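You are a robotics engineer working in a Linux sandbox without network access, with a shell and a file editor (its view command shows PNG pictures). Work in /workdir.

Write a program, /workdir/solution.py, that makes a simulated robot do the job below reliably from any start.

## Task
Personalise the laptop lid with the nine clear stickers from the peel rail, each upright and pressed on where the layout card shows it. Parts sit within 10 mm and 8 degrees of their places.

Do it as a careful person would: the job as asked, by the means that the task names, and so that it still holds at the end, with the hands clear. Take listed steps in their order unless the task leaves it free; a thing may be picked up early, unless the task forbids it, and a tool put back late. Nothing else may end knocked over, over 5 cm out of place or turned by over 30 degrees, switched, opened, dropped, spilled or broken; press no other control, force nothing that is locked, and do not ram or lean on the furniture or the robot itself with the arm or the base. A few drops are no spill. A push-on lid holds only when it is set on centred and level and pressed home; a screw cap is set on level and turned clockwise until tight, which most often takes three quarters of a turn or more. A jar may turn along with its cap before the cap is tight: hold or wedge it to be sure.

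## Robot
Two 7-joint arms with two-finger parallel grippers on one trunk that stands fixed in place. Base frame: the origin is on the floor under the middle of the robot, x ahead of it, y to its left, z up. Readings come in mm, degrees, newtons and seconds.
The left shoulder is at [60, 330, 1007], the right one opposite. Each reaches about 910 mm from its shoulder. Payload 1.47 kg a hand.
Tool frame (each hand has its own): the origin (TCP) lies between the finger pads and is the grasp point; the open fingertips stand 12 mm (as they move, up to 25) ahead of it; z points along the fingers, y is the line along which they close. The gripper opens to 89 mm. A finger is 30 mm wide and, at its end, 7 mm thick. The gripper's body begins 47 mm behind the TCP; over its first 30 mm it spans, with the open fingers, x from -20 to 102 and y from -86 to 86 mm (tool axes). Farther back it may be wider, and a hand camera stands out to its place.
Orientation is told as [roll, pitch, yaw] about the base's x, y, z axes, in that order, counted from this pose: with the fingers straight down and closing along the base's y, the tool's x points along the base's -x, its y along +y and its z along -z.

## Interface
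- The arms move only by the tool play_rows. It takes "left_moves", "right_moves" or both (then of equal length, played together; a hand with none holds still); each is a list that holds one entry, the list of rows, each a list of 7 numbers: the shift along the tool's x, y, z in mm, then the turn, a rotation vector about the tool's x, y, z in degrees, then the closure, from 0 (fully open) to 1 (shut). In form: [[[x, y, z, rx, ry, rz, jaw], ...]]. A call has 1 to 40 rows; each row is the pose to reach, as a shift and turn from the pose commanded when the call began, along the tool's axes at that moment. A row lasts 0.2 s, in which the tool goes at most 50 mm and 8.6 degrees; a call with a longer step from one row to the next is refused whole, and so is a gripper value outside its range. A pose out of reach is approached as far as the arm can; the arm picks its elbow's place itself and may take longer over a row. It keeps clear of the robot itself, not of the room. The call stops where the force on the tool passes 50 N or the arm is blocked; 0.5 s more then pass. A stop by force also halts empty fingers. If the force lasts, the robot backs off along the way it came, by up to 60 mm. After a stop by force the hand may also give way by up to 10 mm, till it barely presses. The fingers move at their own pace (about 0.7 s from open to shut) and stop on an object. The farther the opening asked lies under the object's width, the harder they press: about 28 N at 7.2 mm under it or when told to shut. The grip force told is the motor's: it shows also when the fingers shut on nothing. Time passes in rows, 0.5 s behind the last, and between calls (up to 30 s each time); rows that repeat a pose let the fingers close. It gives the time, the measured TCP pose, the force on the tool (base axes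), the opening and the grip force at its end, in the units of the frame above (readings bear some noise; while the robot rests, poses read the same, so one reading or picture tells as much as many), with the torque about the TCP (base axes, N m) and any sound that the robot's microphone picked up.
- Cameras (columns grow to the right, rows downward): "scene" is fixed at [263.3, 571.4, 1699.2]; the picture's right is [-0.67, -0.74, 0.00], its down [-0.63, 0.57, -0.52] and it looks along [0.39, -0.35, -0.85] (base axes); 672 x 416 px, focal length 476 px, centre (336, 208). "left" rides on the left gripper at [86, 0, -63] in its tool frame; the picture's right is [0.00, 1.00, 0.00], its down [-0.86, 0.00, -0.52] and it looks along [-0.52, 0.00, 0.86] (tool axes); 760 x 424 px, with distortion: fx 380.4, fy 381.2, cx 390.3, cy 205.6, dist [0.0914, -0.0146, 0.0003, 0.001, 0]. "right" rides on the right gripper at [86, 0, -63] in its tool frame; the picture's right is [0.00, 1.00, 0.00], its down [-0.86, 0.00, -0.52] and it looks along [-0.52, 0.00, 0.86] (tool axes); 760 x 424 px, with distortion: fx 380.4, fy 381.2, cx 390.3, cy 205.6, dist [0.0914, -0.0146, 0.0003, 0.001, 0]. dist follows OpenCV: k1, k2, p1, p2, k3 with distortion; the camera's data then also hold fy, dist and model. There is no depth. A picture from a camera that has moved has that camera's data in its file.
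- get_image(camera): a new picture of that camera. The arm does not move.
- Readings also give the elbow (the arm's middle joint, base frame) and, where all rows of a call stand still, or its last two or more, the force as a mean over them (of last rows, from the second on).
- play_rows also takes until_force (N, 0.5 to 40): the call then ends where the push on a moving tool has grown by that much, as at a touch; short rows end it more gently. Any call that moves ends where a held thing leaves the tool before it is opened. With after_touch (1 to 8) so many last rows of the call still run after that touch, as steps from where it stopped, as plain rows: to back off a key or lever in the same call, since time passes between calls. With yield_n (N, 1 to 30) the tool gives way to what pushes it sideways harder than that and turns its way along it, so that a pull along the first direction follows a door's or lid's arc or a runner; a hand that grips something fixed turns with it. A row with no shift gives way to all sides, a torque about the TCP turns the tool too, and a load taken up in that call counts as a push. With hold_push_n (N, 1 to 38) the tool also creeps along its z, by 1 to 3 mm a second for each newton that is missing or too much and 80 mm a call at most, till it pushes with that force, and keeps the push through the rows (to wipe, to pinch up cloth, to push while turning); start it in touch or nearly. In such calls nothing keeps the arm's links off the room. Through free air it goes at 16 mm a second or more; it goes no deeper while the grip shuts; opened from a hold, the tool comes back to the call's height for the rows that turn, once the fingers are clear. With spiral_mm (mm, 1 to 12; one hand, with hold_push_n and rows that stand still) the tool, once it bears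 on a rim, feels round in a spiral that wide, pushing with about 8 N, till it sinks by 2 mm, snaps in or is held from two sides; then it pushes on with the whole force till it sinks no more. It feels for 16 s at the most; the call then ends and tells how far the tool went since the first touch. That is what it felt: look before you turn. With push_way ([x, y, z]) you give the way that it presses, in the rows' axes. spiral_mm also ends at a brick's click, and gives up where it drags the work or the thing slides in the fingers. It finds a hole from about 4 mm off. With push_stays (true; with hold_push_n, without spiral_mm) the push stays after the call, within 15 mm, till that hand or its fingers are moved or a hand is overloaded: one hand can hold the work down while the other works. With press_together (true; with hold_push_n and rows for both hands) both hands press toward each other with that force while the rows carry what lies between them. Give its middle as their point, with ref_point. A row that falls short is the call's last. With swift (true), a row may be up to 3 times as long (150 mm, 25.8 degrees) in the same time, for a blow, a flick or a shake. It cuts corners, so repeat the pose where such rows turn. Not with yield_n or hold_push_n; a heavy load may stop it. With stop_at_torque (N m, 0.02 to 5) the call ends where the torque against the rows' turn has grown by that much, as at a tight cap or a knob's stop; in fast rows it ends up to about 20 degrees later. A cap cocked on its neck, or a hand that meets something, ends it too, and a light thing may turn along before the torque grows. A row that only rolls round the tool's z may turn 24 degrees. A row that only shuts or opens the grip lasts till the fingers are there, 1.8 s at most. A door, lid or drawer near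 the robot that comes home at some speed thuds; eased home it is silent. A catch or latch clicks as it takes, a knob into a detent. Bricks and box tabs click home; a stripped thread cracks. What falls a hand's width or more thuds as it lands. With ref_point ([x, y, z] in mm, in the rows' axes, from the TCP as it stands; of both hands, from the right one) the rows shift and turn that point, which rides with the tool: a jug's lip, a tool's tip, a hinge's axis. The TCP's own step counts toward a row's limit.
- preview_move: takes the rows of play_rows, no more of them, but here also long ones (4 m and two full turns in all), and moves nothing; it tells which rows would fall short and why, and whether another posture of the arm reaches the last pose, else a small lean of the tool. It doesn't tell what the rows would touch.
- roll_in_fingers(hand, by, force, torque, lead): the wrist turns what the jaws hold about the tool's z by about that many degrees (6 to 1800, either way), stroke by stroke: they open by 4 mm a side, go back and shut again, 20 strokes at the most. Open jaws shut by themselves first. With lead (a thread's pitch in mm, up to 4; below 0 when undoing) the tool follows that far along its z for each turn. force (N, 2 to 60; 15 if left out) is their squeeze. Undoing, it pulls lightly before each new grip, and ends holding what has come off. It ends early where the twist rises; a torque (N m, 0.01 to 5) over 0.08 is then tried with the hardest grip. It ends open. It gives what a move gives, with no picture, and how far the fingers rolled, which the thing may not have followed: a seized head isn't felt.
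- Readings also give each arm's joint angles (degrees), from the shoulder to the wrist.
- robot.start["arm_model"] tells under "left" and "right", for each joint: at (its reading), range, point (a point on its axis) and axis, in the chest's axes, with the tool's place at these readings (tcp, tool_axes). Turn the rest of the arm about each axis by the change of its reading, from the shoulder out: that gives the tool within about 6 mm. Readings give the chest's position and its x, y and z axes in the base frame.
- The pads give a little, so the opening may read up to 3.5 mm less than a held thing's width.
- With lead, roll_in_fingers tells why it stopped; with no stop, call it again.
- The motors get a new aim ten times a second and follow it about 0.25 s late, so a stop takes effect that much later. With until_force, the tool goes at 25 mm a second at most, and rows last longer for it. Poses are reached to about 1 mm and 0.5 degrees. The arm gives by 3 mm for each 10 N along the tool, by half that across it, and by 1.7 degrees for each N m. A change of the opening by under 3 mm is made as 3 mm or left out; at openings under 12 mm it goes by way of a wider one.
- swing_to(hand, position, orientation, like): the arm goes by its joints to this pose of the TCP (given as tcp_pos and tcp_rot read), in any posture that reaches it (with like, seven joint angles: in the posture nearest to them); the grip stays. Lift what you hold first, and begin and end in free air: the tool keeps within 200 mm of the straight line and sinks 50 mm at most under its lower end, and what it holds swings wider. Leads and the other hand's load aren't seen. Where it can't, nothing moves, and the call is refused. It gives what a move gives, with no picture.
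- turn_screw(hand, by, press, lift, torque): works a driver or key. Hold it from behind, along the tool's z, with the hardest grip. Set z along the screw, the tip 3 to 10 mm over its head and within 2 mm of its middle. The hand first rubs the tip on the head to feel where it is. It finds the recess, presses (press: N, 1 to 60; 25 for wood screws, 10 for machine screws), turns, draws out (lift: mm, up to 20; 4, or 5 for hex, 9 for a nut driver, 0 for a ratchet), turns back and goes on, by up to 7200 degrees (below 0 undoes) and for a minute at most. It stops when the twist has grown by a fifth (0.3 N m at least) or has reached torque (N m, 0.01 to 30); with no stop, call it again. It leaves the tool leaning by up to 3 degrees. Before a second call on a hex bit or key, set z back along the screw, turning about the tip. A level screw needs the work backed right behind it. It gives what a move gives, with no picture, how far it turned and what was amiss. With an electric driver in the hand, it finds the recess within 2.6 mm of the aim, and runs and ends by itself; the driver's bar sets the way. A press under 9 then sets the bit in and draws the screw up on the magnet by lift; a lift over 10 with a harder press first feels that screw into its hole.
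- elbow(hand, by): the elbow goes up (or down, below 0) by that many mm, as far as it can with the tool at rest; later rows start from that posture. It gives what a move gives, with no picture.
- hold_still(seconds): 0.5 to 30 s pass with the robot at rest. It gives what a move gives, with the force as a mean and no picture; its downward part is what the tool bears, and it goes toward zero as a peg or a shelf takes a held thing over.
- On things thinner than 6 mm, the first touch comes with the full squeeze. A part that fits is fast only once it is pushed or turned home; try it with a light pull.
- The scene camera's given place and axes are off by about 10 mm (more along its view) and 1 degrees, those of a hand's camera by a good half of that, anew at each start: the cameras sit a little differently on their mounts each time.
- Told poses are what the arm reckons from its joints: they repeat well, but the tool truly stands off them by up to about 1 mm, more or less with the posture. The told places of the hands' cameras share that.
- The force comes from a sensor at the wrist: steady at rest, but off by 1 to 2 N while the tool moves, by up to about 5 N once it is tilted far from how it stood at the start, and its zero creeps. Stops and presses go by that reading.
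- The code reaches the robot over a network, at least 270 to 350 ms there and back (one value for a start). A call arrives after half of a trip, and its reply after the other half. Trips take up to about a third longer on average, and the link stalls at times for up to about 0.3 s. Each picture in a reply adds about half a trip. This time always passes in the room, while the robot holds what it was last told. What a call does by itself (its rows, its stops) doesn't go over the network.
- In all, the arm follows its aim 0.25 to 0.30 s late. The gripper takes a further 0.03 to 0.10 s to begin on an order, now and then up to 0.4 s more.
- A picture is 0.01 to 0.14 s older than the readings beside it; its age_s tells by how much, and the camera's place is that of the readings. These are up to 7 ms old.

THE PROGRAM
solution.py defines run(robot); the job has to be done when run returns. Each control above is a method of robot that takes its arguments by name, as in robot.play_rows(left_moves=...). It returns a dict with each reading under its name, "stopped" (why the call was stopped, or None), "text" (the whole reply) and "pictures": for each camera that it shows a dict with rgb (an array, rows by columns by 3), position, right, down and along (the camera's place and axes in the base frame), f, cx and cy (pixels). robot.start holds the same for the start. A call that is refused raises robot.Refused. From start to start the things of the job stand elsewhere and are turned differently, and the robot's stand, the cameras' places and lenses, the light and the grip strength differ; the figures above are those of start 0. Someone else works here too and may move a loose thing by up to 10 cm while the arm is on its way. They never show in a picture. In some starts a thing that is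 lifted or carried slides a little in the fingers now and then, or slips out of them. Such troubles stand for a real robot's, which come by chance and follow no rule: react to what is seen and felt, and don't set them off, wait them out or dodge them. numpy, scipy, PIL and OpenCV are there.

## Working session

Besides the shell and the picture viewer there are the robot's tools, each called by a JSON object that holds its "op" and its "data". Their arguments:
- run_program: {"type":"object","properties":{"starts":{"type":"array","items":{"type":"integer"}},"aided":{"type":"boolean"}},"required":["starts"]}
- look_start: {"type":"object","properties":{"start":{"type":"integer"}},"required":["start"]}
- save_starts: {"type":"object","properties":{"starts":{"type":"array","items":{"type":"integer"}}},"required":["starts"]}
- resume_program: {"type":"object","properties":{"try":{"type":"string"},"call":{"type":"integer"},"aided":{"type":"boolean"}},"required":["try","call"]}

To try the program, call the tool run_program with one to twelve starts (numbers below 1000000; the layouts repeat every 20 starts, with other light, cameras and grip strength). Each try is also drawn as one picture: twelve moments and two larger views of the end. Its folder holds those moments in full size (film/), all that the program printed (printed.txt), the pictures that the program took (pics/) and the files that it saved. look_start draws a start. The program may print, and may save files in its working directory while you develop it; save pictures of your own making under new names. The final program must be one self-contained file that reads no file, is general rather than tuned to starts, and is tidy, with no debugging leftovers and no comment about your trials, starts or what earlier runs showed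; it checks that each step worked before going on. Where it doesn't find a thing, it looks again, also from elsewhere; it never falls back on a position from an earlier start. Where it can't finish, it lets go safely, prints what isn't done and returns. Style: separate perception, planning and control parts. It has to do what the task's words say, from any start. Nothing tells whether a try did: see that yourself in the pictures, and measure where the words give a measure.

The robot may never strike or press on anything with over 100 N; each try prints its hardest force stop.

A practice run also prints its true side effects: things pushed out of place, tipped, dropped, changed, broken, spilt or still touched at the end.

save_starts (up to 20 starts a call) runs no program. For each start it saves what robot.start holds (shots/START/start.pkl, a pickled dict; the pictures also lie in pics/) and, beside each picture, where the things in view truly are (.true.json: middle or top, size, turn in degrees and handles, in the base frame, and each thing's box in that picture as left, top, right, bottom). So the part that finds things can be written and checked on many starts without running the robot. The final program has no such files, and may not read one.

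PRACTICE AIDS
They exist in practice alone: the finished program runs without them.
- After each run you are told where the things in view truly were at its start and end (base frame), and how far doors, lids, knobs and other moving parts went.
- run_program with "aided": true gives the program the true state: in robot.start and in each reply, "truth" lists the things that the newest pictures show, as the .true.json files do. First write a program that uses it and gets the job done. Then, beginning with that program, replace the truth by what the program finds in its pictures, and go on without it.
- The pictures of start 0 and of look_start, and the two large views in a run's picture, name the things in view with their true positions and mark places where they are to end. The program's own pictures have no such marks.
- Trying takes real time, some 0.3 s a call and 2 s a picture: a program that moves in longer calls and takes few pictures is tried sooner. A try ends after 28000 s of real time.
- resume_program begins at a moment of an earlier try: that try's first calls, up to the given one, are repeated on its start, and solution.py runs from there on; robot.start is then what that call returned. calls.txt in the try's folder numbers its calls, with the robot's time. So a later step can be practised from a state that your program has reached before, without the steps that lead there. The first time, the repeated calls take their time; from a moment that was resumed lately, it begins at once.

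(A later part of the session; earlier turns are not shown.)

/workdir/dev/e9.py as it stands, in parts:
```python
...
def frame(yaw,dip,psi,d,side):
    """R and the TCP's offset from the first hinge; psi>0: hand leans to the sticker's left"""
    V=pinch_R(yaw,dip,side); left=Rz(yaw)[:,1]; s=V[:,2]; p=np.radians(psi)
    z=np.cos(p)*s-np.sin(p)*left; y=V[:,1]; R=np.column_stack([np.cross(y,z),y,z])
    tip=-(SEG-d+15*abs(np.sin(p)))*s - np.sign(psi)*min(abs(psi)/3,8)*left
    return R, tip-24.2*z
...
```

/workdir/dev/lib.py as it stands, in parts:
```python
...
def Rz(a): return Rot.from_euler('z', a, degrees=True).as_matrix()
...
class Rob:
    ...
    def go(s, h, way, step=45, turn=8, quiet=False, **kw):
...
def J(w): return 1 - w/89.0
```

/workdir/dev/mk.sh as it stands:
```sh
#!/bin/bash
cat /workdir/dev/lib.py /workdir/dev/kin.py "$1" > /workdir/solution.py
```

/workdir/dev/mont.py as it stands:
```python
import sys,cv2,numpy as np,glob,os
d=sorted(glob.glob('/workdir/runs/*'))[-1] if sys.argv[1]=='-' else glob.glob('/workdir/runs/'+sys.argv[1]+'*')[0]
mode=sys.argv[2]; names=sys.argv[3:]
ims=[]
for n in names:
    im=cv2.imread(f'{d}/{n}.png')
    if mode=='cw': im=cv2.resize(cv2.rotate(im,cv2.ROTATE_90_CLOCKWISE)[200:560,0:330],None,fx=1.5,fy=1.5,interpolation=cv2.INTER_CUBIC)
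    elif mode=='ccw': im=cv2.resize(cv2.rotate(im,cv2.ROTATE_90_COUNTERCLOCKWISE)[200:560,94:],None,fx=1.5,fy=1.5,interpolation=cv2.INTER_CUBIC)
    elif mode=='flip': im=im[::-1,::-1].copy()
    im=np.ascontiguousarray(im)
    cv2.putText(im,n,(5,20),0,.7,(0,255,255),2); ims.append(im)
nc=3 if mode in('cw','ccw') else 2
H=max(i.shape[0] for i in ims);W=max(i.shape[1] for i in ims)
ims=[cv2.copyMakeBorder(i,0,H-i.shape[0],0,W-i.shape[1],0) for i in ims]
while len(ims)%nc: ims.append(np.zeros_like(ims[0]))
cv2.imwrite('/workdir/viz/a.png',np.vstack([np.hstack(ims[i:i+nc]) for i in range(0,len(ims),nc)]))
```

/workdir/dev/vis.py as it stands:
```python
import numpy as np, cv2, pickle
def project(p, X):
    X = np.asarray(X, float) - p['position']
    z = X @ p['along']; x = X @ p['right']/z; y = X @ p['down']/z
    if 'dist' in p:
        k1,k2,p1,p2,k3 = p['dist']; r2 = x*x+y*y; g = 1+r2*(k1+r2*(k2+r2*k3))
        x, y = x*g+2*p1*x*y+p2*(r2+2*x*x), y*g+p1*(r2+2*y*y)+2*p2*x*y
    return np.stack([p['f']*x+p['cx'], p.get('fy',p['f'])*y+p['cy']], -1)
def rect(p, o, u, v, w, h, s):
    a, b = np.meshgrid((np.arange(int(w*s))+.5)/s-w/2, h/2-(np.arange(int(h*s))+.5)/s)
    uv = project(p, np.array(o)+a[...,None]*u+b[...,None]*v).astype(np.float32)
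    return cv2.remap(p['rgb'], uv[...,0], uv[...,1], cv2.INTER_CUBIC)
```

```bash
cd /workdir/dev; cat e9.py; ls /workdir/runs; for f in /workdir/runs/012*/printed.txt; do echo == $f; grep -v '^\s*$' $f | cut -c1-260 | head -70; done
```

```text
up=np.array([0,0,1.]); SEG=52/3
def get(b,key):
    for t in b.last['truth']:
        if key in t['name']: return t
def st(b,key):
    t=get(b,key)
    return f"{t['centre']} {t['yaw']} t{t['tilt']} {t['foot_top_z']} F{b.last['left_wrist_force']} w{b.last['left_width']}".replace('.0,',',').replace('.0]',']')
def frame(yaw,dip,psi,d,side):
    """R and the TCP's offset from the first hinge; psi>0: hand leans to the sticker's left"""
    V=pinch_R(yaw,dip,side); left=Rz(yaw)[:,1]; s=V[:,2]; p=np.radians(psi)
    z=np.cos(p)*s-np.sin(p)*left; y=V[:,1]; R=np.column_stack([np.cross(y,z),y,z])
    tip=-(SEG-d+15*abs(np.sin(p)))*s - np.sign(psi)*min(abs(psi)/3,8)*left
    return R, tip-24.2*z
def pick(b,h,c,yaw,dip,d,psi,side,first=False):
    v = Rz(yaw)[:,0]; R,o = frame(yaw,dip,psi,d,side); s=pinch_R(yaw,dip,side)[:,2]
    T = c + (SEG-26)*v + o
    Rs,_=frame(yaw,80,0,d,side)
    A=T-50*s+50*up
    b.go(h,[(b.cmd[h][0]+(0 if first else 60)*up,None,J(30)),(A+40*up,Rs),(A,R)],quiet=True)
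    b.go(h, [(T-30*s,R),(T-15*s,R),(T,R),(T,R),(T,R),(T,R,1),(T+5*up,R),(T+15*up+3*v,R),(T+40*up+10*v,R),(T+80*up+10*v,R),(T+100*up,Rs)])
def place(b,h,c,yaw,dip,d,psi,dz,w,mode,side,key):
    v = Rz(yaw)[:,0]; R,o = frame(yaw,dip,psi,d,side); a=np.radians(dip)
    E = c+26*v+dz*up
    def T(f3,f2): return E - SEG*(np.cos(f3)+np.cos(f2))*v + SEG*(np.sin(f3)+np.sin(f2))*up + o
    path=[T(f,f+(a-f)/3)+3*v*(f/a) for f in np.linspace(a*.8,0,8)]
    b.go(h, [(path[0]+50*up+10*v,R),(path[0]+8*up+8*v,R,1),(None,None),(path[0]+4*up+4*v,R)]+[(p,R) for p in path]+[(T(0,0)+3*up,R)],step=35)
    b.go(h, [(T(0,0)-6*up,R)],step=1,until_force=3,quiet=True); s1=st(b,key)+' dz %.1f'%(b.cmd[h][0][2]-T(0,0)[2]+dz)
    B=b.cmd[h][0]
    b.go(h, [(None,None,J(w))],quiet=True); s2=st(b,key)
    drop=(SEG-d)*np.sin(a)-(7+w/2)*max(0,np.cos(a))-1.5
    if mode=='flat': way=[(B-22*v,R)]
    if mode=='low': way=[(B-(4*v+drop*up)*k,R) for k in (.33,.66,1)]+[(B-drop*up-24*v,R)]
    if mode=='press':
        b.go(h,[(B-(4*v+drop*up)*k,R) for k in (.33,.66,1)],quiet=True)
        b.go(h,[(b.cmd[h][0]-8*up,R)],step=1,until_force=4,quiet=True); s2+='\n##    '+st(b,key)
        b.go(h,[(b.cmd[h][0]-20*v,R)],step=3,hold_push_n=8,quiet=True); s2+='\n##    '+st(b,key)
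        way=[(b.cmd[h][0]+10*up-5*v,R)]
    b.go(h, way,step=3,quiet=True); s3=st(b,key)
    t=get(b,key); ok=t['foot_top_z'][1]<783
    print('##',key,(d,dip,psi,dz,w,mode),'OK' if ok else 'FAIL', np.round(np.array(t['centre'])-c)[:2],'\n##   ',s1,'\n##   ',s2,'\n##   ',s3)
    return ok
SETS={-111:[(7,75,0,0,13,'low'),(7,75,0,2,13,'low'),(7,75,0,-2,13,'low'),(10,75,0,0,13,'low'),(10,75,15,0,13,'low'),(10,75,25,0,13,'low')],
      -110:[(7,75,0,0,13,'low'),(7,75,0,0,13,'flat'),(5,75,0,0,13,'low'),(10,75,0,0,13,'low'),(12,75,0,0,13,'low'),(10,75,30,0,13,'low')],
      -130:[(7,85,0,0,13,'low'),(10,85,0,0,13,'low'),(7,68,0,0,13,'low'),(10,68,0,0,13,'low'),(10,68,20,0,13,'low'),(10,85,20,0,13,'low')],
      -117:[(7,92,0,0,16,'press'),(10,92,0,0,16,'press'),(7,90,0,0,20,'press'),(7,95,0,0,13,'press'),(10,92,20,0,16,'press'),(7,90,0,0,13,'low')]}
def run(robot):
    b = Rob(robot); h='left'
    rail=get(b,'peel rail'); lap=np.array(get(b,'laptop')['centre']); yaw=rail['yaw']+90
    keys=['letter n','sun','letter d','letter r','fir','letter e']
    C=[np.array(get(b,k)['centre']) for k in keys]
    for i,(d,dip,psi,dz,w,mode) in enumerate(SETS[int(rail['centre'][1])]):
        pick(b,h,C[i],yaw,30,d,psi,-1,i==0)
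        c=np.array([lap[0]-75,lap[1]-130+45*i,777.5])
        if not place(b,h,c,0,dip,d,psi,dz,w,mode,-1,keys[i]):
            b.go(h,[(b.cmd[h][0]+60*up,None,1)],quiet=True)
            if not place(b,h,c,0,92,d,psi,0,16,'press',-1,keys[i]): break
    b.go(h,[(b.cmd[h][0]+100*up,None)])
    print('\n'*3000)
002_start9
003_start0
004_start0
005_start0
006_start0
007_start0
008_start0
009_start0
009_start19
009_start5
009_start7
010_start7
011_start0
011_start19
011_start5
011_start7
012_start0
012_start19
012_start5
012_start7
== /workdir/runs/012_start0/printed.txt
left t 10.6 pos [564.6, 92.0, 927.4] rot [-10.1, 0.0, 87.1] F [0.1, 0.2, 0.3] w 0.3 g 23.6 q [34.6, 12.6, -8.6, 110.8, -2.9, 47.5, -64.7] stop None 
left t 14.9 pos [552.6, 205.6, 814.6] rot [-15.2, 0.1, 90.0] F [-0.3, 0.3, 0.5] w 0.3 g 23.6 q [26.8, 14.1, -11.9, 133.2, -3.5, 18.3, -71.1] stop None 
## letter n (7, 75, 0, 0, 13, 'low') OK [10.  2.] 
##    [577, 207, 787] -90.0 t8 [777, 797] F[-0.3, 0.1, 0.7] w0.3 dz 1.9 
##    [580, 207, 778] -91.0 t1 [778, 779] F[-0.1, 0.2, 0.5] w12.8 
##    [580, 207, 778] -91.0 t1 [778, 779] F[-0.1, 0.2, 0.4] w12.8
left t 29.5 pos [560.7, 42.1, 926.1] rot [-9.8, 0.2, 87.0] F [0.2, 0.2, 0.7] w 0.3 g 23.8 q [26.8, 16.5, 5.0, 105.4, -7.7, 49.7, -57.0] stop None 
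left t 34.4 pos [552.0, 249.2, 815.4] rot [-15.0, 0.1, 90.2] F [0.7, 0.3, 0.6] w 0.3 g 23.1 q [12.1, 12.2, -2.6, 135.3, -6.3, 17.7, -74.4] stop None 
## sun (7, 75, 0, 2, 13, 'low') OK [7. 1.] 
##    [576, 251, 786] -90.0 t0 [778, 795] F[-0.1, 0.5, 1.2] w0.3 dz 1.6 
##    [577, 251, 779] -90.0 t3 [777, 781] F[-0.1, 0.3, 0.4] w12.8 
##    [577, 251, 779] -90.0 t3 [777, 781] F[0, 0, 0.6] w12.8
left t 49.4 pos [557.0, -7.7, 925.8] rot [-9.8, -0.1, 86.5] F [0.2, 0.3, 0.6] w 0.3 g 23.3 q [22.0, 21.8, 16.1, 98.5, -14.2, 53.0, -49.1] stop None 
left t 54.7 pos [552.1, 295.2, 811.5] rot [-14.7, -0.2, 89.9] F [0.1, 0.5, 0.6] w 0.3 g 23.7 q [-1.4, 12.1, 5.1, 136.4, -7.2, 17.0, -80.0] stop None 
## letter d (7, 75, 0, -2, 13, 'low') OK [0. 1.] 
##    [576, 296, 786] -90.0 t1 [777, 795] F[-0.2, 0.3, 0.9] w0.3 dz 0.2 
##    [573, 296, 785] -90.0 t3 [777, 793] F[-0.2, 0.5, 0.8] w12.8 
##    [570, 296, 778] -90.0 t0 [778, 778] F[-0.1, 0.4, 0.7] w12.8
left t 64.5 pos [513.5, -53.4, 940.4] rot [-10.3, 0.1, 86.9] F [0.1, 0.2, 0.5] w 30.1 g 0.0 q [22.5, 20.6, 22.8, 98.6, -17.6, 55.5, -40.4] stop None 
left t 70.4 pos [552.7, 340.5, 811.5] rot [-14.8, -0.1, 90.1] F [0.0, 0.2, 0.6] w 0.0 g 22.9 q [-8.2, 12.0, 6.5, 136.7, -3.4, 16.6, -88.8] stop None 
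## letter r (10, 75, 0, 0, 13, 'low') FAIL [  24. -399.] 
##    [594, -59, 810] -93.0 t0 [810, 810] F[0, 0.4, 0.6] w0.0 dz -6.0 
##    [594, -59, 810] -93.0 t0 [810, 810] F[0.4, 0.4, 3.3] w12.8 
##    [594, -59, 810] -93.0 t0 [810, 810] F[0.9, 0.3, 2.2] w13.1
left t 82.5 pos [561.6, 340.4, 811.8] rot [2.1, 0.0, 90.1] F [-0.1, 0.0, 0.1] w 0.0 g 21.3 q [-8.5, 20.0, 7.6, 118.3, -3.8, 44.1, -88.4] stop None 
## letter r (10, 92, 0, 0, 16, 'press') FAIL [  24. -399.] 
##    [594, -59, 810] -93.0 t0 [810, 810] F[0.2, -0.2, 0.4] w0.0 dz -6.0 
##    [594, -59, 810] -93.0 t0 [810, 810] F[0.2, -0.1, 0.3] w16.0
##    [594, -59, 810] -93.0 t0 [810, 810] F[-0.5, -0.1, 1.2] w16.0
##    [594, -59, 810] -93.0 t0 [810, 810] F[5.1, -0.3, 7.1] w16.8 
##    [594, -59, 810] -93.0 t0 [810, 810] F[0.1, -0.1, 0.3] w16.0
left t 95.0 pos [536.5, 339.8, 907.0] rot [3.0, 0.1, 89.9] F [0.2, -0.2, 0.1] w 16.0 g 0.1 q [-9.6, 7.3, 8.7, 117.9, -1.2, 57.9, -90.3] stop None 
== /workdir/runs/012_start19/printed.txt
left t 9.9 pos [568.8, 92.3, 928.6] rot [-10.1, 0.0, 81.1] F [0.3, -0.5, 0.5] w 0.3 g 24.1 q [51.2, 55.5, -61.9, 60.6, -131.8, -76.5, 81.7] stop None 
left t 11.8 pos [604.0, 143.5, 912.5] rot [-4.7, 0.1, 85.0] F [0.3, -0.2, 0.6] w 0.3 g 23.6 q [27.1, 70.7, -61.0, 23.2, -123.7, -92.4, 91.8] stop None 
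## letter n (7, 92, 0, 0, 16, 'press') OK [-1. -3.] 
##    [628, 202, 786] -90.0 t0 [777, 795] F[-0.1, 0, 0.8] w0.3 dz -1.3 
##    [624, 202, 785] -90.0 t0 [777, 793] F[0, 0, 0.4] w16.1
##    [622, 202, 784] -90.0 t0 [777, 791] F[0.5, 0.2, 1.1] w16.1
##    [619, 202, 778] -90.0 t0 [777, 778] F[4.5, -0.1, 6.4] w16.7 
##    [619, 202, 778] -90.0 t0 [777, 778] F[0.1, 0.1, 0.3] w16.1
left t 56.9 pos [563.7, 43.4, 921.4] rot [-9.1, 0.0, 80.8] F [0.5, 0.5, -0.4] w 0.3 g 23.4 q [49.6, 63.9, -65.9, 45.5, -124.8, -83.6, 89.8] stop None 
left t 58.5 pos [599.3, 132.3, 906.9] rot [-4.2, 0.3, 84.9] F [0.1, -0.1, 0.4] w 0.3 g 23.8 q [30.7, 70.7, -65.0, 28.0, -120.4, -91.9, 90.3] stop None 
## sun (10, 92, 0, 0, 16, 'press') OK [ 3. -9.] 
##    [628, 240, 787] -90.0 t6 [777, 797] F[0.1, 0.4, 0.6] w0.3 dz 3.0 
##    [627, 240, 787] -91.0 t21 [777, 797] F[0.2, 0, 0.3] w16.1
##    [624, 241, 781] -90.0 t0 [777, 785] F[0, 0.2, 0.9] w16.1
##    [623, 241, 778] -90.0 t0 [777, 778] F[4, 0.2, 6.3] w16.4 
##    [623, 241, 778] -90.0 t0 [777, 778] F[0.4, 0.1, 0.2] w16.1
left t 104.1 pos [510.4, 1.3, 933.7] rot [-14.8, -0.1, 81.3] F [0.3, -0.2, 0.5] w 30.1 g 0.2 q [65.9, 48.3, -55.2, 67.6, -143.8, -67.3, 97.6] stop None 
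left t 106.8 pos [623.5, 239.4, 902.5] rot [-3.0, 0.3, 88.3] F [-0.2, 0.0, 0.2] w 0.0 g 22.1 q [16.9, 69.5, -50.7, 25.4, -132.9, -90.5, 85.8] stop None 
## letter d (7, 90, 0, 0, 20, 'press') FAIL [ -29. -307.] 
##    [591, -12, 810] -99.0 t0 [810, 810] F[0.4, 0, 0.6] w0.0 dz -6.0 
##    [591, -12, 810] -99.0 t0 [810, 810] F[0.3, 0, 0.5] w20.1
##    [591, -12, 810] -99.0 t0 [810, 810] F[0.5, 0.1, 0.6] w20.1
##    [591, -12, 810] -99.0 t0 [810, 810] F[5.2, 0.8, 7.4] w20.8 
##    [591, -12, 810] -99.0 t0 [810, 810] F[0.1, -0.1, 0.3] w20.1
left t 142.9 pos [613.9, 294.6, 877.7] rot [1.9, -0.2, 89.8] F [0.5, -0.2, 0.1] w 0.0 g 22.4 q [12.0, 70.1, -45.6, 29.0, -138.2, -90.6, 81.5] stop None 
## letter d (7, 92, 0, 0, 16, 'press') FAIL [ -29. -307.] 
##    [591, -12, 810] -99.0 t0 [810, 810] F[0.3, 0.3, 0.8] w0.0 dz -6.0 
##    [591, -12, 810] -99.0 t0 [810, 810] F[0.3, 0.3, 0.7] w16.1
##    [591, -12, 810] -99.0 t0 [810, 810] F[0.2, -0.4, 1.7] w16.1
##    [591, -12, 810] -99.0 t0 [810, 810] F[4.7, 0.4, 7.4] w16.7 
##    [591, -12, 810] -99.0 t0 [810, 810] F[0.5, 0, 0.4] w16.1
left t 168.9 pos [584.5, 295.1, 908.5] rot [2.4, -0.1, 90.1] F [0.1, 0.2, 0.3] w 16.1 g 0.0 q [21.9, 57.0, -48.4, 54.2, -141.5, -84.7, 74.3] stop None 
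== /workdir/runs/012_start5/printed.txt
left t 10.3 pos [579.2, 102.9, 927.9] rot [-9.9, 0.0, 75.2] F [0.1, 0.3, -0.9] w 0.3 g 23.7 q [42.4, 51.7, -44.9, 56.1, -144.5, -73.6, 81.1] stop None 
left t 14.5 pos [552.5, 205.2, 814.1] rot [-15.1, -0.2, 90.2] F [-0.2, 0.6, 0.2] w 0.3 g 23.6 q [46.8, 40.2, -46.4, 98.5, -141.3, -41.7, 74.7] stop None 
## letter n (7, 75, 0, 0, 13, 'low') OK [8. 0.] 
##    [577, 206, 786] -90.0 t2 [777, 795] F[-0.6, 1.3, 0.1] w0.3 dz 1.6 
##    [578, 205, 780] -90.0 t4 [777, 782] F[0.2, 0.6, -0.2] w12.8 
##    [578, 205, 780] -90.0 t4 [777, 782] F[0.1, 0.4, 0] w12.8
left t 28.8 pos [565.5, 55.3, 928.3] rot [-9.9, 0.3, 74.8] F [-0.3, 1.5, -0.5] w 0.3 g 23.9 q [45.4, 55.1, -45.4, 49.6, -143.4, -76.3, 87.1] stop None 
left t 33.5 pos [552.6, 249.7, 814.1] rot [-14.7, 0.3, 89.7] F [-0.1, 0.6, 0.1] w 0.3 g 23.3 q [41.0, 38.2, -45.9, 101.4, -139.4, -41.1, 66.0] stop None 
## sun (7, 75, 0, 0, 13, 'flat') OK [10. -1.] 
##    [577, 249, 787] -90.0 t7 [777, 797] F[-0.2, 0.8, 0] w0.3 dz 2.9 
##    [580, 249, 778] -89.0 t1 [777, 778] F[-0.2, 0.4, 0.4] w12.8 
##    [580, 249, 778] -89.0 t1 [777, 778] F[0.3, 0.5, -0.3] w12.8
left t 47.5 pos [551.7, 6.1, 928.1] rot [-10.1, -0.2, 75.2] F [0.3, 0.3, 0.1] w 0.3 g 23.7 q [45.9, 62.7, -48.5, 34.3, -139.5, -82.6, 96.1] stop None 
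left t 52.8 pos [551.7, 294.8, 815.9] rot [-15.0, -0.1, 90.3] F [0.2, 0.9, 0.3] w 0.3 g 24.3 q [35.7, 36.3, -45.6, 103.7, -139.2, -40.2, 60.1] stop None 
## letter d (5, 75, 0, 0, 13, 'low') OK [7. 0.] 
##    [575, 295, 786] -90.0 t0 [777, 795] F[0.1, 0.4, 0.3] w0.3 dz -1.0 
##    [577, 295, 779] -90.0 t2 [777, 781] F[0, 0.6, 0.2] w12.8 
##    [577, 295, 780] -90.0 t4 [778, 782] F[-0.1, 0.5, 0] w12.8
left t 69.8 pos [543.4, -43.0, 925.8] rot [-10.0, 0.0, 75.0] F [0.4, 0.6, -0.3] w 0.3 g 23.3 q [34.9, 22.4, 4.6, 97.2, -7.4, 51.6, -61.8] stop None 
left t 75.6 pos [553.4, 340.1, 811.1] rot [-15.0, 0.0, 89.9] F [0.3, 0.4, -0.5] w 0.3 g 23.4 q [6.3, 12.2, -7.0, 136.7, 5.7, 16.3, -95.8] stop None 
## letter r (10, 75, 0, 0, 13, 'low') FAIL [-18.   0.] 
##    [577, 341, 787] -90.0 t7 [777, 797] F[0, 0.6, 0.2] w0.3 dz 2.2 
##    [576, 341, 786] -89.0 t18 [777, 795] F[-0.1, 0.5, 0] w12.8 
##    [552, 340, 785] -90.0 t15 [777, 792] F[0.4, 0.7, -0.1] w12.8
left t 86.6 pos [561.5, 340.1, 812.4] rot [1.9, 0.1, 90.0] F [-0.1, 1.2, 0.4] w 0.3 g 23.1 q [5.4, 19.8, -6.9, 118.6, 3.4, 43.8, -93.6] stop None 
## letter r (10, 92, 0, 0, 16, 'press') OK [0. 0.] 
##    [578, 340, 786] -90.0 t0 [777, 795] F[0.3, 0.3, 0.2] w0.3 dz 2.5 
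##    [574, 340, 786] -90.0 t5 [777, 795] F[-0.1, 0.8, 0.1] w16.0
##    [572, 340, 784] -90.0 t0 [777, 790] F[-0.6, 0.5, 0.1] w16.0
##    [570, 340, 778] -90.0 t0 [777, 778] F[4.4, 0.9, 7.9] w16.8 
##    [570, 340, 778] -90.0 t0 [777, 778] F[0.2, 1.1, -0.1] w16.0
left t 100.6 pos [491.6, -46.1, 933.1] rot [-9.0, 0.1, 76.1] F [0.1, 0.8, -0.3] w 29.9 g 0.1 q [31.1, 15.9, 12.5, 105.2, -9.8, 51.7, -55.4] stop None 
left t 106.7 pos [555.1, 384.9, 809.3] rot [-14.8, -0.1, 89.9] F [-0.1, 0.9, 0.2] w 0.0 g 23.0 q [-1.1, 13.1, -4.9, 135.5, 8.6, 16.9, -103.7] stop None 
## fir (12, 75, 0, 0, 13, 'low') FAIL [  -6. -485.] 
##    [564, -100, 810] -105.0 t0 [810, 810] F[0.1, 0.7, 2.1] w0.0 dz -6.0 
##    [564, -100, 810] -105.0 t0 [810, 810] F[0.2, 0.4, 3.1] w13.3 
##    [564, -100, 810] -105.0 t0 [810, 810] F[1, 0.2, 1.5] w13.3
left t 118.7 pos [562.8, 385.3, 810.4] rot [1.9, -0.1, 89.9] F [-0.2, 0.5, -0.4] w 0.0 g 21.9 q [1.6, 20.7, -8.2, 117.6, 3.8, 43.9, -98.9] stop None 
## fir (12, 92, 0, 0, 16, 'press') FAIL [  -6. -485.] 
##    [564, -100, 810] -105.0 t0 [810, 810] F[0.4, 0.8, 0.6] w0.0 dz -5.1 
##    [564, -100, 810] -105.0 t0 [810, 810] F[-0.8, 0.8, 2.6] w15.6
##    [564, -100, 810] -105.0 t0 [810, 810] F[-1, 0.6, 1.5] w15.6
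##    [564, -100, 810] -105.0 t0 [810, 810] F[4.8, 0.3, 7.4] w16.8 
##    [564, -100, 810] -105.0 t0 [810, 810] F[0.4, 0.7, -0.2] w16.0
left t 131.8 pos [537.3, 385.1, 906.3] rot [3.5, -0.1, 90.4] F [0.4, 0.8, 0.1] w 16.0 g 0.0 q [1.6, 8.4, -8.4, 116.5, 0.8, 58.7, -96.8] stop None 
== /workdir/runs/012_start7/printed.txt
left t 10.5 pos [560.6, 69.1, 927.6] rot [-10.0, 0.0, 90.8] F [0.2, 0.2, 0.3] w 0.4 g 23.4 q [21.9, 14.1, 7.9, 108.5, -9.2, 49.1, -54.3] stop None 
left t 15.0 pos [608.1, 205.0, 815.3] rot [-5.0, 0.0, 90.0] F [-0.7, 0.3, 0.5] w 0.4 g 23.9 q [11.4, 25.4, 1.9, 111.0, -3.1, 38.8, -74.7] stop None 
## letter n (7, 85, 0, 0, 13, 'low') OK [1. 0.] 
##    [628, 205, 787] -90.0 t3 [777, 796] F[-0.1, 0.3, 0.2] w0.4 dz 1.4 
##    [625, 205, 786] -90.0 t6 [777, 795] F[-0.2, 0.2, 0.1] w12.7 
##    [621, 205, 778] -90.0 t0 [777, 778] F[0.1, 0, 0.1] w12.7
left t 29.6 pos [563.2, 19.4, 926.1] rot [-9.9, 0.2, 91.0] F [0.0, 0.2, 0.2] w 0.4 g 23.5 q [18.6, 20.1, 16.9, 101.0, -14.3, 52.3, -46.9] stop None 
left t 34.7 pos [608.3, 250.6, 811.2] rot [-5.0, -0.1, 90.2] F [0.1, -0.2, 0.1] w 0.4 g 23.3 q [0.7, 24.7, 8.2, 113.2, -7.0, 37.6, -76.4] stop None 
## sun (10, 85, 0, 0, 13, 'low') OK [5. 0.] 
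##    [628, 251, 786] -90.0 t0 [777, 795] F[0.2, 0.1, 0.4] w0.4 dz 1.6 
##    [628, 251, 786] -89.0 t16 [777, 794] F[0.1, 0, 0] w12.7 
##    [625, 250, 780] -90.0 t4 [777, 782] F[0.1, 0, 0.2] w12.7
left t 49.4 pos [559.9, -30.7, 928.6] rot [-10.0, 0.0, 90.8] F [0.1, 0.0, 0.1] w 0.4 g 23.8 q [18.8, 26.0, 23.0, 93.1, -19.6, 56.4, -40.2] stop None 
left t 54.8 pos [599.1, 294.4, 812.2] rot [-22.1, 0.0, 89.9] F [1.1, -0.2, 0.3] w 0.4 g 23.8 q [-6.7, 18.0, 8.6, 131.8, -19.6, 8.8, -70.2] stop None 
## letter d (7, 68, 0, 0, 13, 'low') OK [1. 0.] 
##    [626, 295, 786] -90.0 t0 [777, 794] F[-0.4, 0, 1.4] w0.4 dz 1.8 
##    [624, 295, 784] -90.0 t3 [777, 791] F[-0.3, 0.1, 0.5] w12.7 
##    [621, 295, 778] -90.0 t0 [777, 778] F[0, 0.1, 0.2] w12.7
left t 64.8 pos [522.4, -75.7, 940.9] rot [-9.8, 0.0, 90.7] F [-0.1, 0.0, 0.2] w 30.0 g 0.0 q [21.4, 26.4, 27.3, 91.0, -21.9, 60.0, -33.6] stop None 
left t 70.9 pos [597.6, 340.3, 808.6] rot [-22.0, 0.0, 90.3] F [-0.2, 0.1, 0.3] w 0.0 g 23.0 q [-13.1, 18.3, 10.2, 132.6, -14.1, 7.7, -80.0] stop None 
## letter r (10, 68, 0, 0, 13, 'low') FAIL [ -19. -420.] 
##    [601, -80, 810] -89.0 t0 [810, 810] F[-0.4, 0.3, 2.4] w0.0 dz -6.0 
##    [601, -80, 810] -89.0 t0 [810, 810] F[0, 0.3, 3.2] w13.1 
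##    [601, -80, 810] -89.0 t0 [810, 810] F[1, 0.3, 2] w13.1
left t 83.1 pos [611.0, 340.2, 811.2] rot [1.8, 0.0, 90.3] F [0.0, -0.1, 0.2] w 0.0 g 21.6 q [-15.3, 28.7, 15.9, 106.1, -10.1, 48.4, -84.0] stop None 
## letter r (10, 92, 0, 0, 16, 'press') FAIL [ -19. -420.] 
##    [601, -80, 810] -89.0 t0 [810, 810] F[0, 0, 0.2] w0.0 dz -6.0 
##    [601, -80, 810] -89.0 t0 [810, 810] F[-0.7, -0.1, 2.5] w15.6
##    [601, -80, 810] -89.0 t0 [810, 810] F[-0.9, 0.1, 1.9] w15.6
##    [601, -80, 810] -89.0 t0 [810, 810] F[4.6, 0.1, 7.7] w16.7 
##    [601, -80, 810] -89.0 t0 [810, 810] F[-0.1, -0.1, 0] w16.0
left t 95.9 pos [586.2, 339.6, 906.5] rot [3.2, 0.2, 89.8] F [0.1, -0.2, -0.1] w 16.0 g 0.1 q [-17.4, 17.1, 18.1, 105.7, -5.7, 61.4, -87.3] stop None 
```

```bash
cd /workdir/runs/012_start0; ls; cat calls.txt | cut -c1-400 | sed -n 18,36p
```

```text
calls.txt
film
film.png
pics
printed.txt
solution.py
18 60.3 s play_rows
19 63.5 s play_rows
20 64.5 s play_rows
21 70.4 s play_rows
22 73.1 s play_rows
23 74.3 s play_rows
24 77.2 s play_rows
25 78.5 s play_rows
26 82.5 s play_rows
27 85.2 s play_rows
28 86.4 s play_rows
29 87.9 s play_rows
30 89.6 s play_rows
31 91.8 s play_rows
32 93.5 s play_rows
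33 95.0 s play_rows
```

```bash
cd /workdir/dev; sed -e '/^SETS=/,$d' e9.py > e10.py; cat >> e10.py <<'EOF'
def run(robot):
    b = Rob(robot); h='left'
    c=np.array([594,-59,810.]); yaw=-3; R,o=frame(yaw,30,0,10,-1); v=Rz(yaw)[:,0]; s=R[:,2]
    T=c+(SEG-26)*v+o; Rs,_=frame(yaw,80,0,10,-1); A=T-50*s+50*up
    b.go(h,[(b.cmd[h][0]+60*up,None,J(30)),(A+40*up,Rs),(A,R)]); print(b.last['text'][:900])
    b.go(h, [(T-30*s,R),(T-15*s,R),(T,R)]); print(b.last['text'][:900])
    p0,Rc=b.cmd[h]
    rr=[[*map(float,Rc.T@(T-30*s-p0)),*map(float,Rot.from_matrix(Rc.T@R).as_rotvec(degrees=True)),0.5]]
    r=robot.preview_move(left_moves=[rr]); print({k:v for k,v in r.items() if k not in('truth','pictures')})
EOF
./mk.sh e10.py
```

```text
(no output)
```

{"op": "resume_program", "data": {"try": "012_start0", "call": 18, "aided": true}}

```text
start 0: the program ran to its end; ended at 65 s after 3 calls; force stops 0; side effects: none; picture: runs/013_start0/film.png
truly, at the start (base frame, mm): laptop middle [645.0, 335.0, 753.0], turned 90.0 degrees; clear letter n sticker middle [603.0, 90.0, 810.0], turned -93.0 degrees; clear sun sticker middle [600.0, 41.0, 810.0], turned -93.0 degrees; clear letter d sticker middle [597.0, -9.0, 810.0], turned -93.0 degrees; clear letter r sticker middle [594.0, -59.0, 810.0], turned -93.0 degrees; clear fir sticker middle [591.0, -109.0, 810.0], turned -93.0 degrees; clear letter e sticker middle [588.0, -159.0, 810.0], turned -93.0 degrees; clear letter o sticker middle [585.0, -209.0, 810.0], turned -93.0 degrees; clear mountain sticker middle [582.0, -259.0, 810.0], turned -93.0 degrees; clear letter i sticker middle [579.0, -309.0, 810.0], turned -93.0 degrees; sticker peel rail middle [628.0, -111.0, 775.0], turned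 -93.0 degrees
truly, at the end (base frame, mm): laptop middle [645.0, 335.0, 753.0], turned 90.0 degrees; clear letter n sticker middle [579.0, 207.0, 778.0], turned -91.0 degrees; clear sun sticker middle [577.0, 251.0, 779.0], turned -90.0 degrees; clear letter d sticker middle [570.0, 296.0, 778.0], turned -90.0 degrees; clear letter r sticker middle [594.0, -59.0, 810.0], turned -93.0 degrees; clear fir sticker middle [591.0, -109.0, 810.0], turned -93.0 degrees; clear letter e sticker middle [588.0, -159.0, 810.0], turned -93.0 degrees; clear letter o sticker middle [585.0, -209.0, 810.0], turned -93.0 degrees; clear mountain sticker middle [582.0, -259.0, 810.0], turned -93.0 degrees; clear letter i sticker middle [579.0, -309.0, 810.0], turned -93.0 degrees; sticker peel rail middle [628.0, -111.0, 775.0], turned -93.0 degrees; printer power button middle [826.0, 36.0, 913.0], slid to -0.0 (shut 0.0, open 2.0); printer copy button middle [844.0, 14.0, 913.0], slid to -0.0 (shut 0.0, open 2.0); backing of the hello sticker middle [772.0, -160.0, 740.0], turned -77.0 degrees; clear hello sticker middle [774.0, -169.0, 740.0], turned -77.0 degrees; printer scan button middle [861.0, -8.0, 913.0], slid to -0.0 (shut 0.0, open 2.0)
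truly, parts that move: laptop lid turns from 0 (shut) to 100 (open) degrees: -0 at the start, -0 to -0 on the way, -0 at the end; printer power button slides from 0 (shut) to 2 (open) mm: -0 at the start, -0 to -0 on the way, -0 at the end; printer copy button slides from 0 (shut) to 2 (open) mm: -0 at the start, -0 to -0 on the way, -0 at the end; printer scan button slides from 0 (shut) to 2 (open) mm: -0 at the start, -0 to -0 on the way, -0 at the end; printer paper flap turns from 0 (shut) to 90 (open) degrees: 90 at the start, 90 to 90 on the way, 90 at the end; printer test button slides from 0 (shut) to 2 (open) mm: -0 at the start, -0 to -0 on the way, -0 at the end; printer tray extension slides from 0 (shut) to 82 (open) mm: 0 at the start, 0 to 0 on the way, 0 at the end
left t 63.5 pos [515.2, -52.9, 939.3] rot [-10.2, -0.3, 87.1] F [0.0, 0.1, 0.6] w 30.1 g 0.0 q [22.7, 21.0, 22.7, 98.1, -17.9, 55.9, -40.1] stop None 
clock: 63.5
left_tcp_pos: [515.2, -52.9, 939.3]
left_tcp_rot: [-10.2, -0.3, 87.1]
left_wrist_force: [0.0, 0.1, 0.6]
left_wrist_torque: [0.0, 0.02, 0.01]
left_width: 30.1
left_gripper_force: 0.0
left_joint angles: [22.7, 21.0, 22.7, 98.1, -17.9, 55.9, -40.1]
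left_elbow: [191.1, 252.9, 1263.1]
left hand out of reach, approached as far as the arm can: row 11 (row 11: the arm would meet the other arm; short by 6.0 mm and 7.0 degrees)
right_tcp_pos: [434.6, -160.0, 1058.4]
right_tcp_rot: [0.0, -0.1, -0.1]
right_wrist_force: [-0.1, 0.0, -0.1]
right_wrist_torque: [0.0, -0.02, 0.01]
right_width: 88.8
right_gripper_force: 0.1
right_joint angles: [85.3, -23.0, -50.5, 115.2, -17.8, 80.3, -139.7]
right_elbow: [92.8, -417.0, 1290.1]
left joints allow a turn about the tool's z of: [150.0, -70.0]
chest position: [0.1, 0.1, 1007.1]
chest axes: [[1.0, -0.0001, 0.0], [0.0001, 1.0, 0.0], [0.0, 0.0, 1.0]]
left t 64.5 pos [515.1, -52.5, 938.3] rot [-10.2, -0.3, 87.2] F [0.1, 0.1, 0.5] w 30.1 g 0.1 q [22.7, 21.0, 22.6, 98.3, -18.0, 55.8, -40.1] stop None 
clock: 64.5
left_tcp_pos: [515.1, -52.5, 938.3]
left_tcp_rot: [-10.2, -0.3, 87.2]
left_wrist_force: [0.1, 0.1, 0.5]
left_wrist_torque: [-0.02, 0.01, 0.01]
left_width: 30.1
left_gripper_force: 0.1
left_joint angles: [22.7, 21.0, 22.6, 98.3, -18.0, 55.8, -40.1]
left_elbow: [191.1, 252.9, 1263.1]
left hand out of reach, approached as far as the arm can: row 1 (row 1: the arm would meet the other arm; short by 13.0 mm and 7.0 degrees)
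right_tcp_pos: [434.7, -159.6, 1058.4]
right_tcp_rot: [0.0, -0.1, -0.1]
right_wrist_force: [-0.1, -0.1, -0.1]
right_wrist_torque: [0.01, -0.01, 0.01]
right_width: 88.8
right_gripper_force: 0.0
right_joint angles: [85.3, -22.9, -50.5, 115.2, -17.8, 80.3, -139.7]
right_elbow: [94.0, -416.9, 1290.0]
left joints allow a turn about the tool's z of: [150.0, -10.0]
chest position: [0.1, 0.1, 1007.1]
chest axes: [[1.0, 0.0, 0.0], [0.0, 1.0, 0.0], [0.0, 0.0, 1.0]]
{'stopped': None, 'text': 'left hand would fall short: row 1 (row 1: the arm would meet the other arm; short by 99.0 mm and 50.0 degrees; another posture of the arm reaches the last pose)', 'left hand would fall short': 'row 1 (row 1: the arm would meet the other arm; short by 99.0 mm and 50.0 degrees; another posture of the arm reaches the last pose)'}
```

```bash
cd /workdir/dev; python mont.py 003 flip card card2 lid rail; python - <<'EOF'
import json,glob
for f in sorted(glob.glob('/workdir/shots/0/**/*.true.json',recursive=True)):
    print(f)
    for t in json.load(open(f)):
        print('  ',{k:v for k,v in t.items() if k not in ('box',)})
    break
EOF
ls /workdir/shots/0 /workdir/shots/0/pics
```

```text
/workdir/shots/0/pics/000_left.true.json
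/workdir/shots/0:
pics
start.pkl

/workdir/shots/0/pics:
000_left.json
000_left.png
000_left.true.json
000_right.json
000_right.png
000_right.true.json
000_scene.json
000_scene.png
000_scene.true.jsonTraceback (most recent call last):
  File "<stdin>", line 5, in <module>
AttributeError: 'str' object has no attribute 'items'
```

View /workdir/viz/a.png

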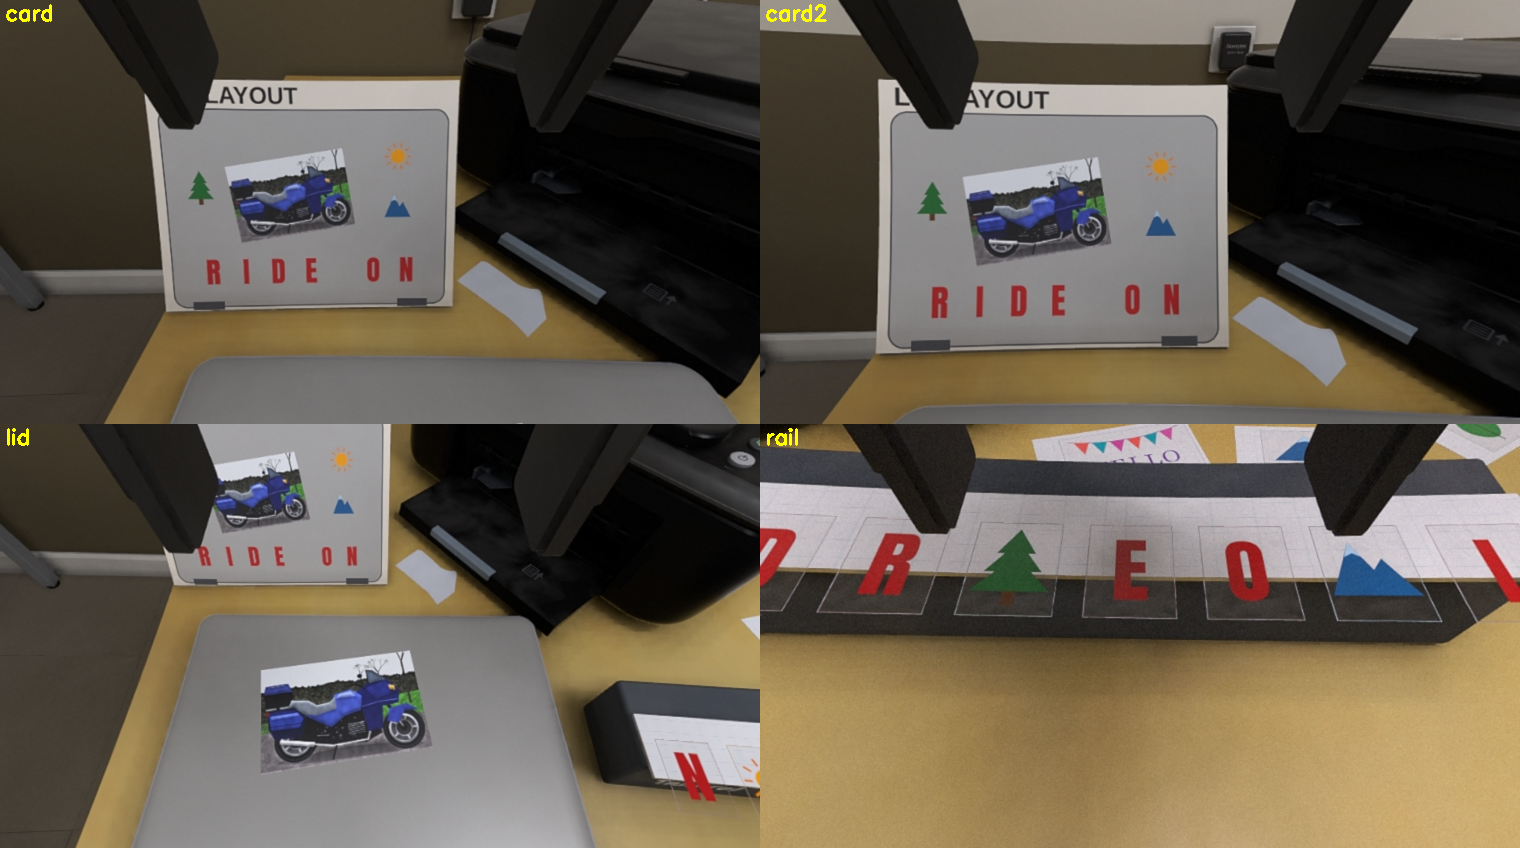

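```bash
cd /workdir/dev; python - <<'EOF'
import pickle,cv2,numpy as np,json
from vis import *
p=pickle.load(open('/workdir/runs/003_start0/card2.pkl','rb'))
K=np.array([[p['f'],0,p['cx']],[0,p['fy'],p['cy']],[0,0,1]]); 
und=cv2.undistort(p['rgb'],K,np.array(p['dist']))[::-1,::-1].copy()
cv2.imwrite('/workdir/viz/a.png',cv2.resize(und[60:370,90:500,::-1],None,fx=3.5,fy=3.5,interpolation=cv2.INTER_CUBIC))
d=json.load(open('/workdir/shots/0/pics/000_scene.true.json'))
print(type(d), list(d)[:5])
for t in d['things'] if 'things' in d else []: print(t)
EOF
```

```text
<class 'dict'> ['time_s', 'things']
{'name': 'laptop', 'centre': [645.0, 335.0, 753.0], 'size': [358.0, 258.0, 26.0], 'yaw': 90.0, 'tilt': 0, 'foot_top_z': [740.0, 765.0], 'box': [204, 253, 400, 363]}
{'name': 'clear letter n sticker', 'centre': [603.0, 90.0, 810.0], 'size': [38.0, 52.0, 0.0], 'yaw': -93.0, 'tilt': 0, 'foot_top_z': [810.0, 810.0], 'box': [384, 188, 412, 211]}
{'name': 'clear sun sticker', 'centre': [600.0, 41.0, 810.0], 'size': [38.0, 52.0, 0.0], 'yaw': -93.0, 'tilt': 0, 'foot_top_z': [810.0, 810.0], 'box': [400, 176, 422, 198]}
{'name': 'clear letter d sticker', 'centre': [597.0, -9.0, 810.0], 'size': [38.0, 52.0, 0.0], 'yaw': -93.0, 'tilt': 0, 'foot_top_z': [810.0, 810.0], 'box': [416, 165, 442, 184]}
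{'name': 'clear letter r sticker', 'centre': [594.0, -59.0, 810.0], 'size': [38.0, 52.0, 0.0], 'yaw': -93.0, 'tilt': 0, 'foot_top_z': [810.0, 810.0], 'box': [437, 157, 454, 172]}
{'name': 'clear fir sticker', 'centre': [591.0, -109.0, 810.0], 'size': [38.0, 52.0, 0.0], 'yaw': -93.0, 'tilt': 0, 'foot_top_z': [810.0, 810.0], 'box': [446, 147, 468, 164]}
{'name': 'clear letter e sticker', 'centre': [588.0, -159.0, 810.0], 'size': [38.0, 52.0, 0.0], 'yaw': -93.0, 'tilt': 0, 'foot_top_z': [810.0, 810.0], 'box': [462, 134, 487, 151]}
{'name': 'clear letter o sticker', 'centre': [585.0, -209.0, 810.0], 'size': [38.0, 52.0, 0.0], 'yaw': -93.0, 'tilt': 0, 'foot_top_z': [810.0, 810.0], 'box': [477, 129, 500, 144]}
{'name': 'clear mountain sticker', 'centre': [582.0, -259.0, 810.0], 'size': [38.0, 52.0, 0.0], 'yaw': -93.0, 'tilt': 0, 'foot_top_z': [810.0, 810.0], 'box': [489, 115, 514, 132]}
{'name': 'clear letter i sticker', 'centre': [579.0, -309.0, 810.0], 'size': [38.0, 52.0, 0.0], 'yaw': -93.0, 'tilt': 0, 'foot_top_z': [810.0, 810.0], 'box': [503, 108, 524, 124]}
{'name': 'sticker peel rail', 'centre': [628.0, -111.0, 775.0], 'size': [460.0, 83.0, 70.0], 'yaw': -93.0, 'tilt': 0, 'foot_top_z': [740.0, 810.0], 'box': [364, 93, 524, 220]}
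```

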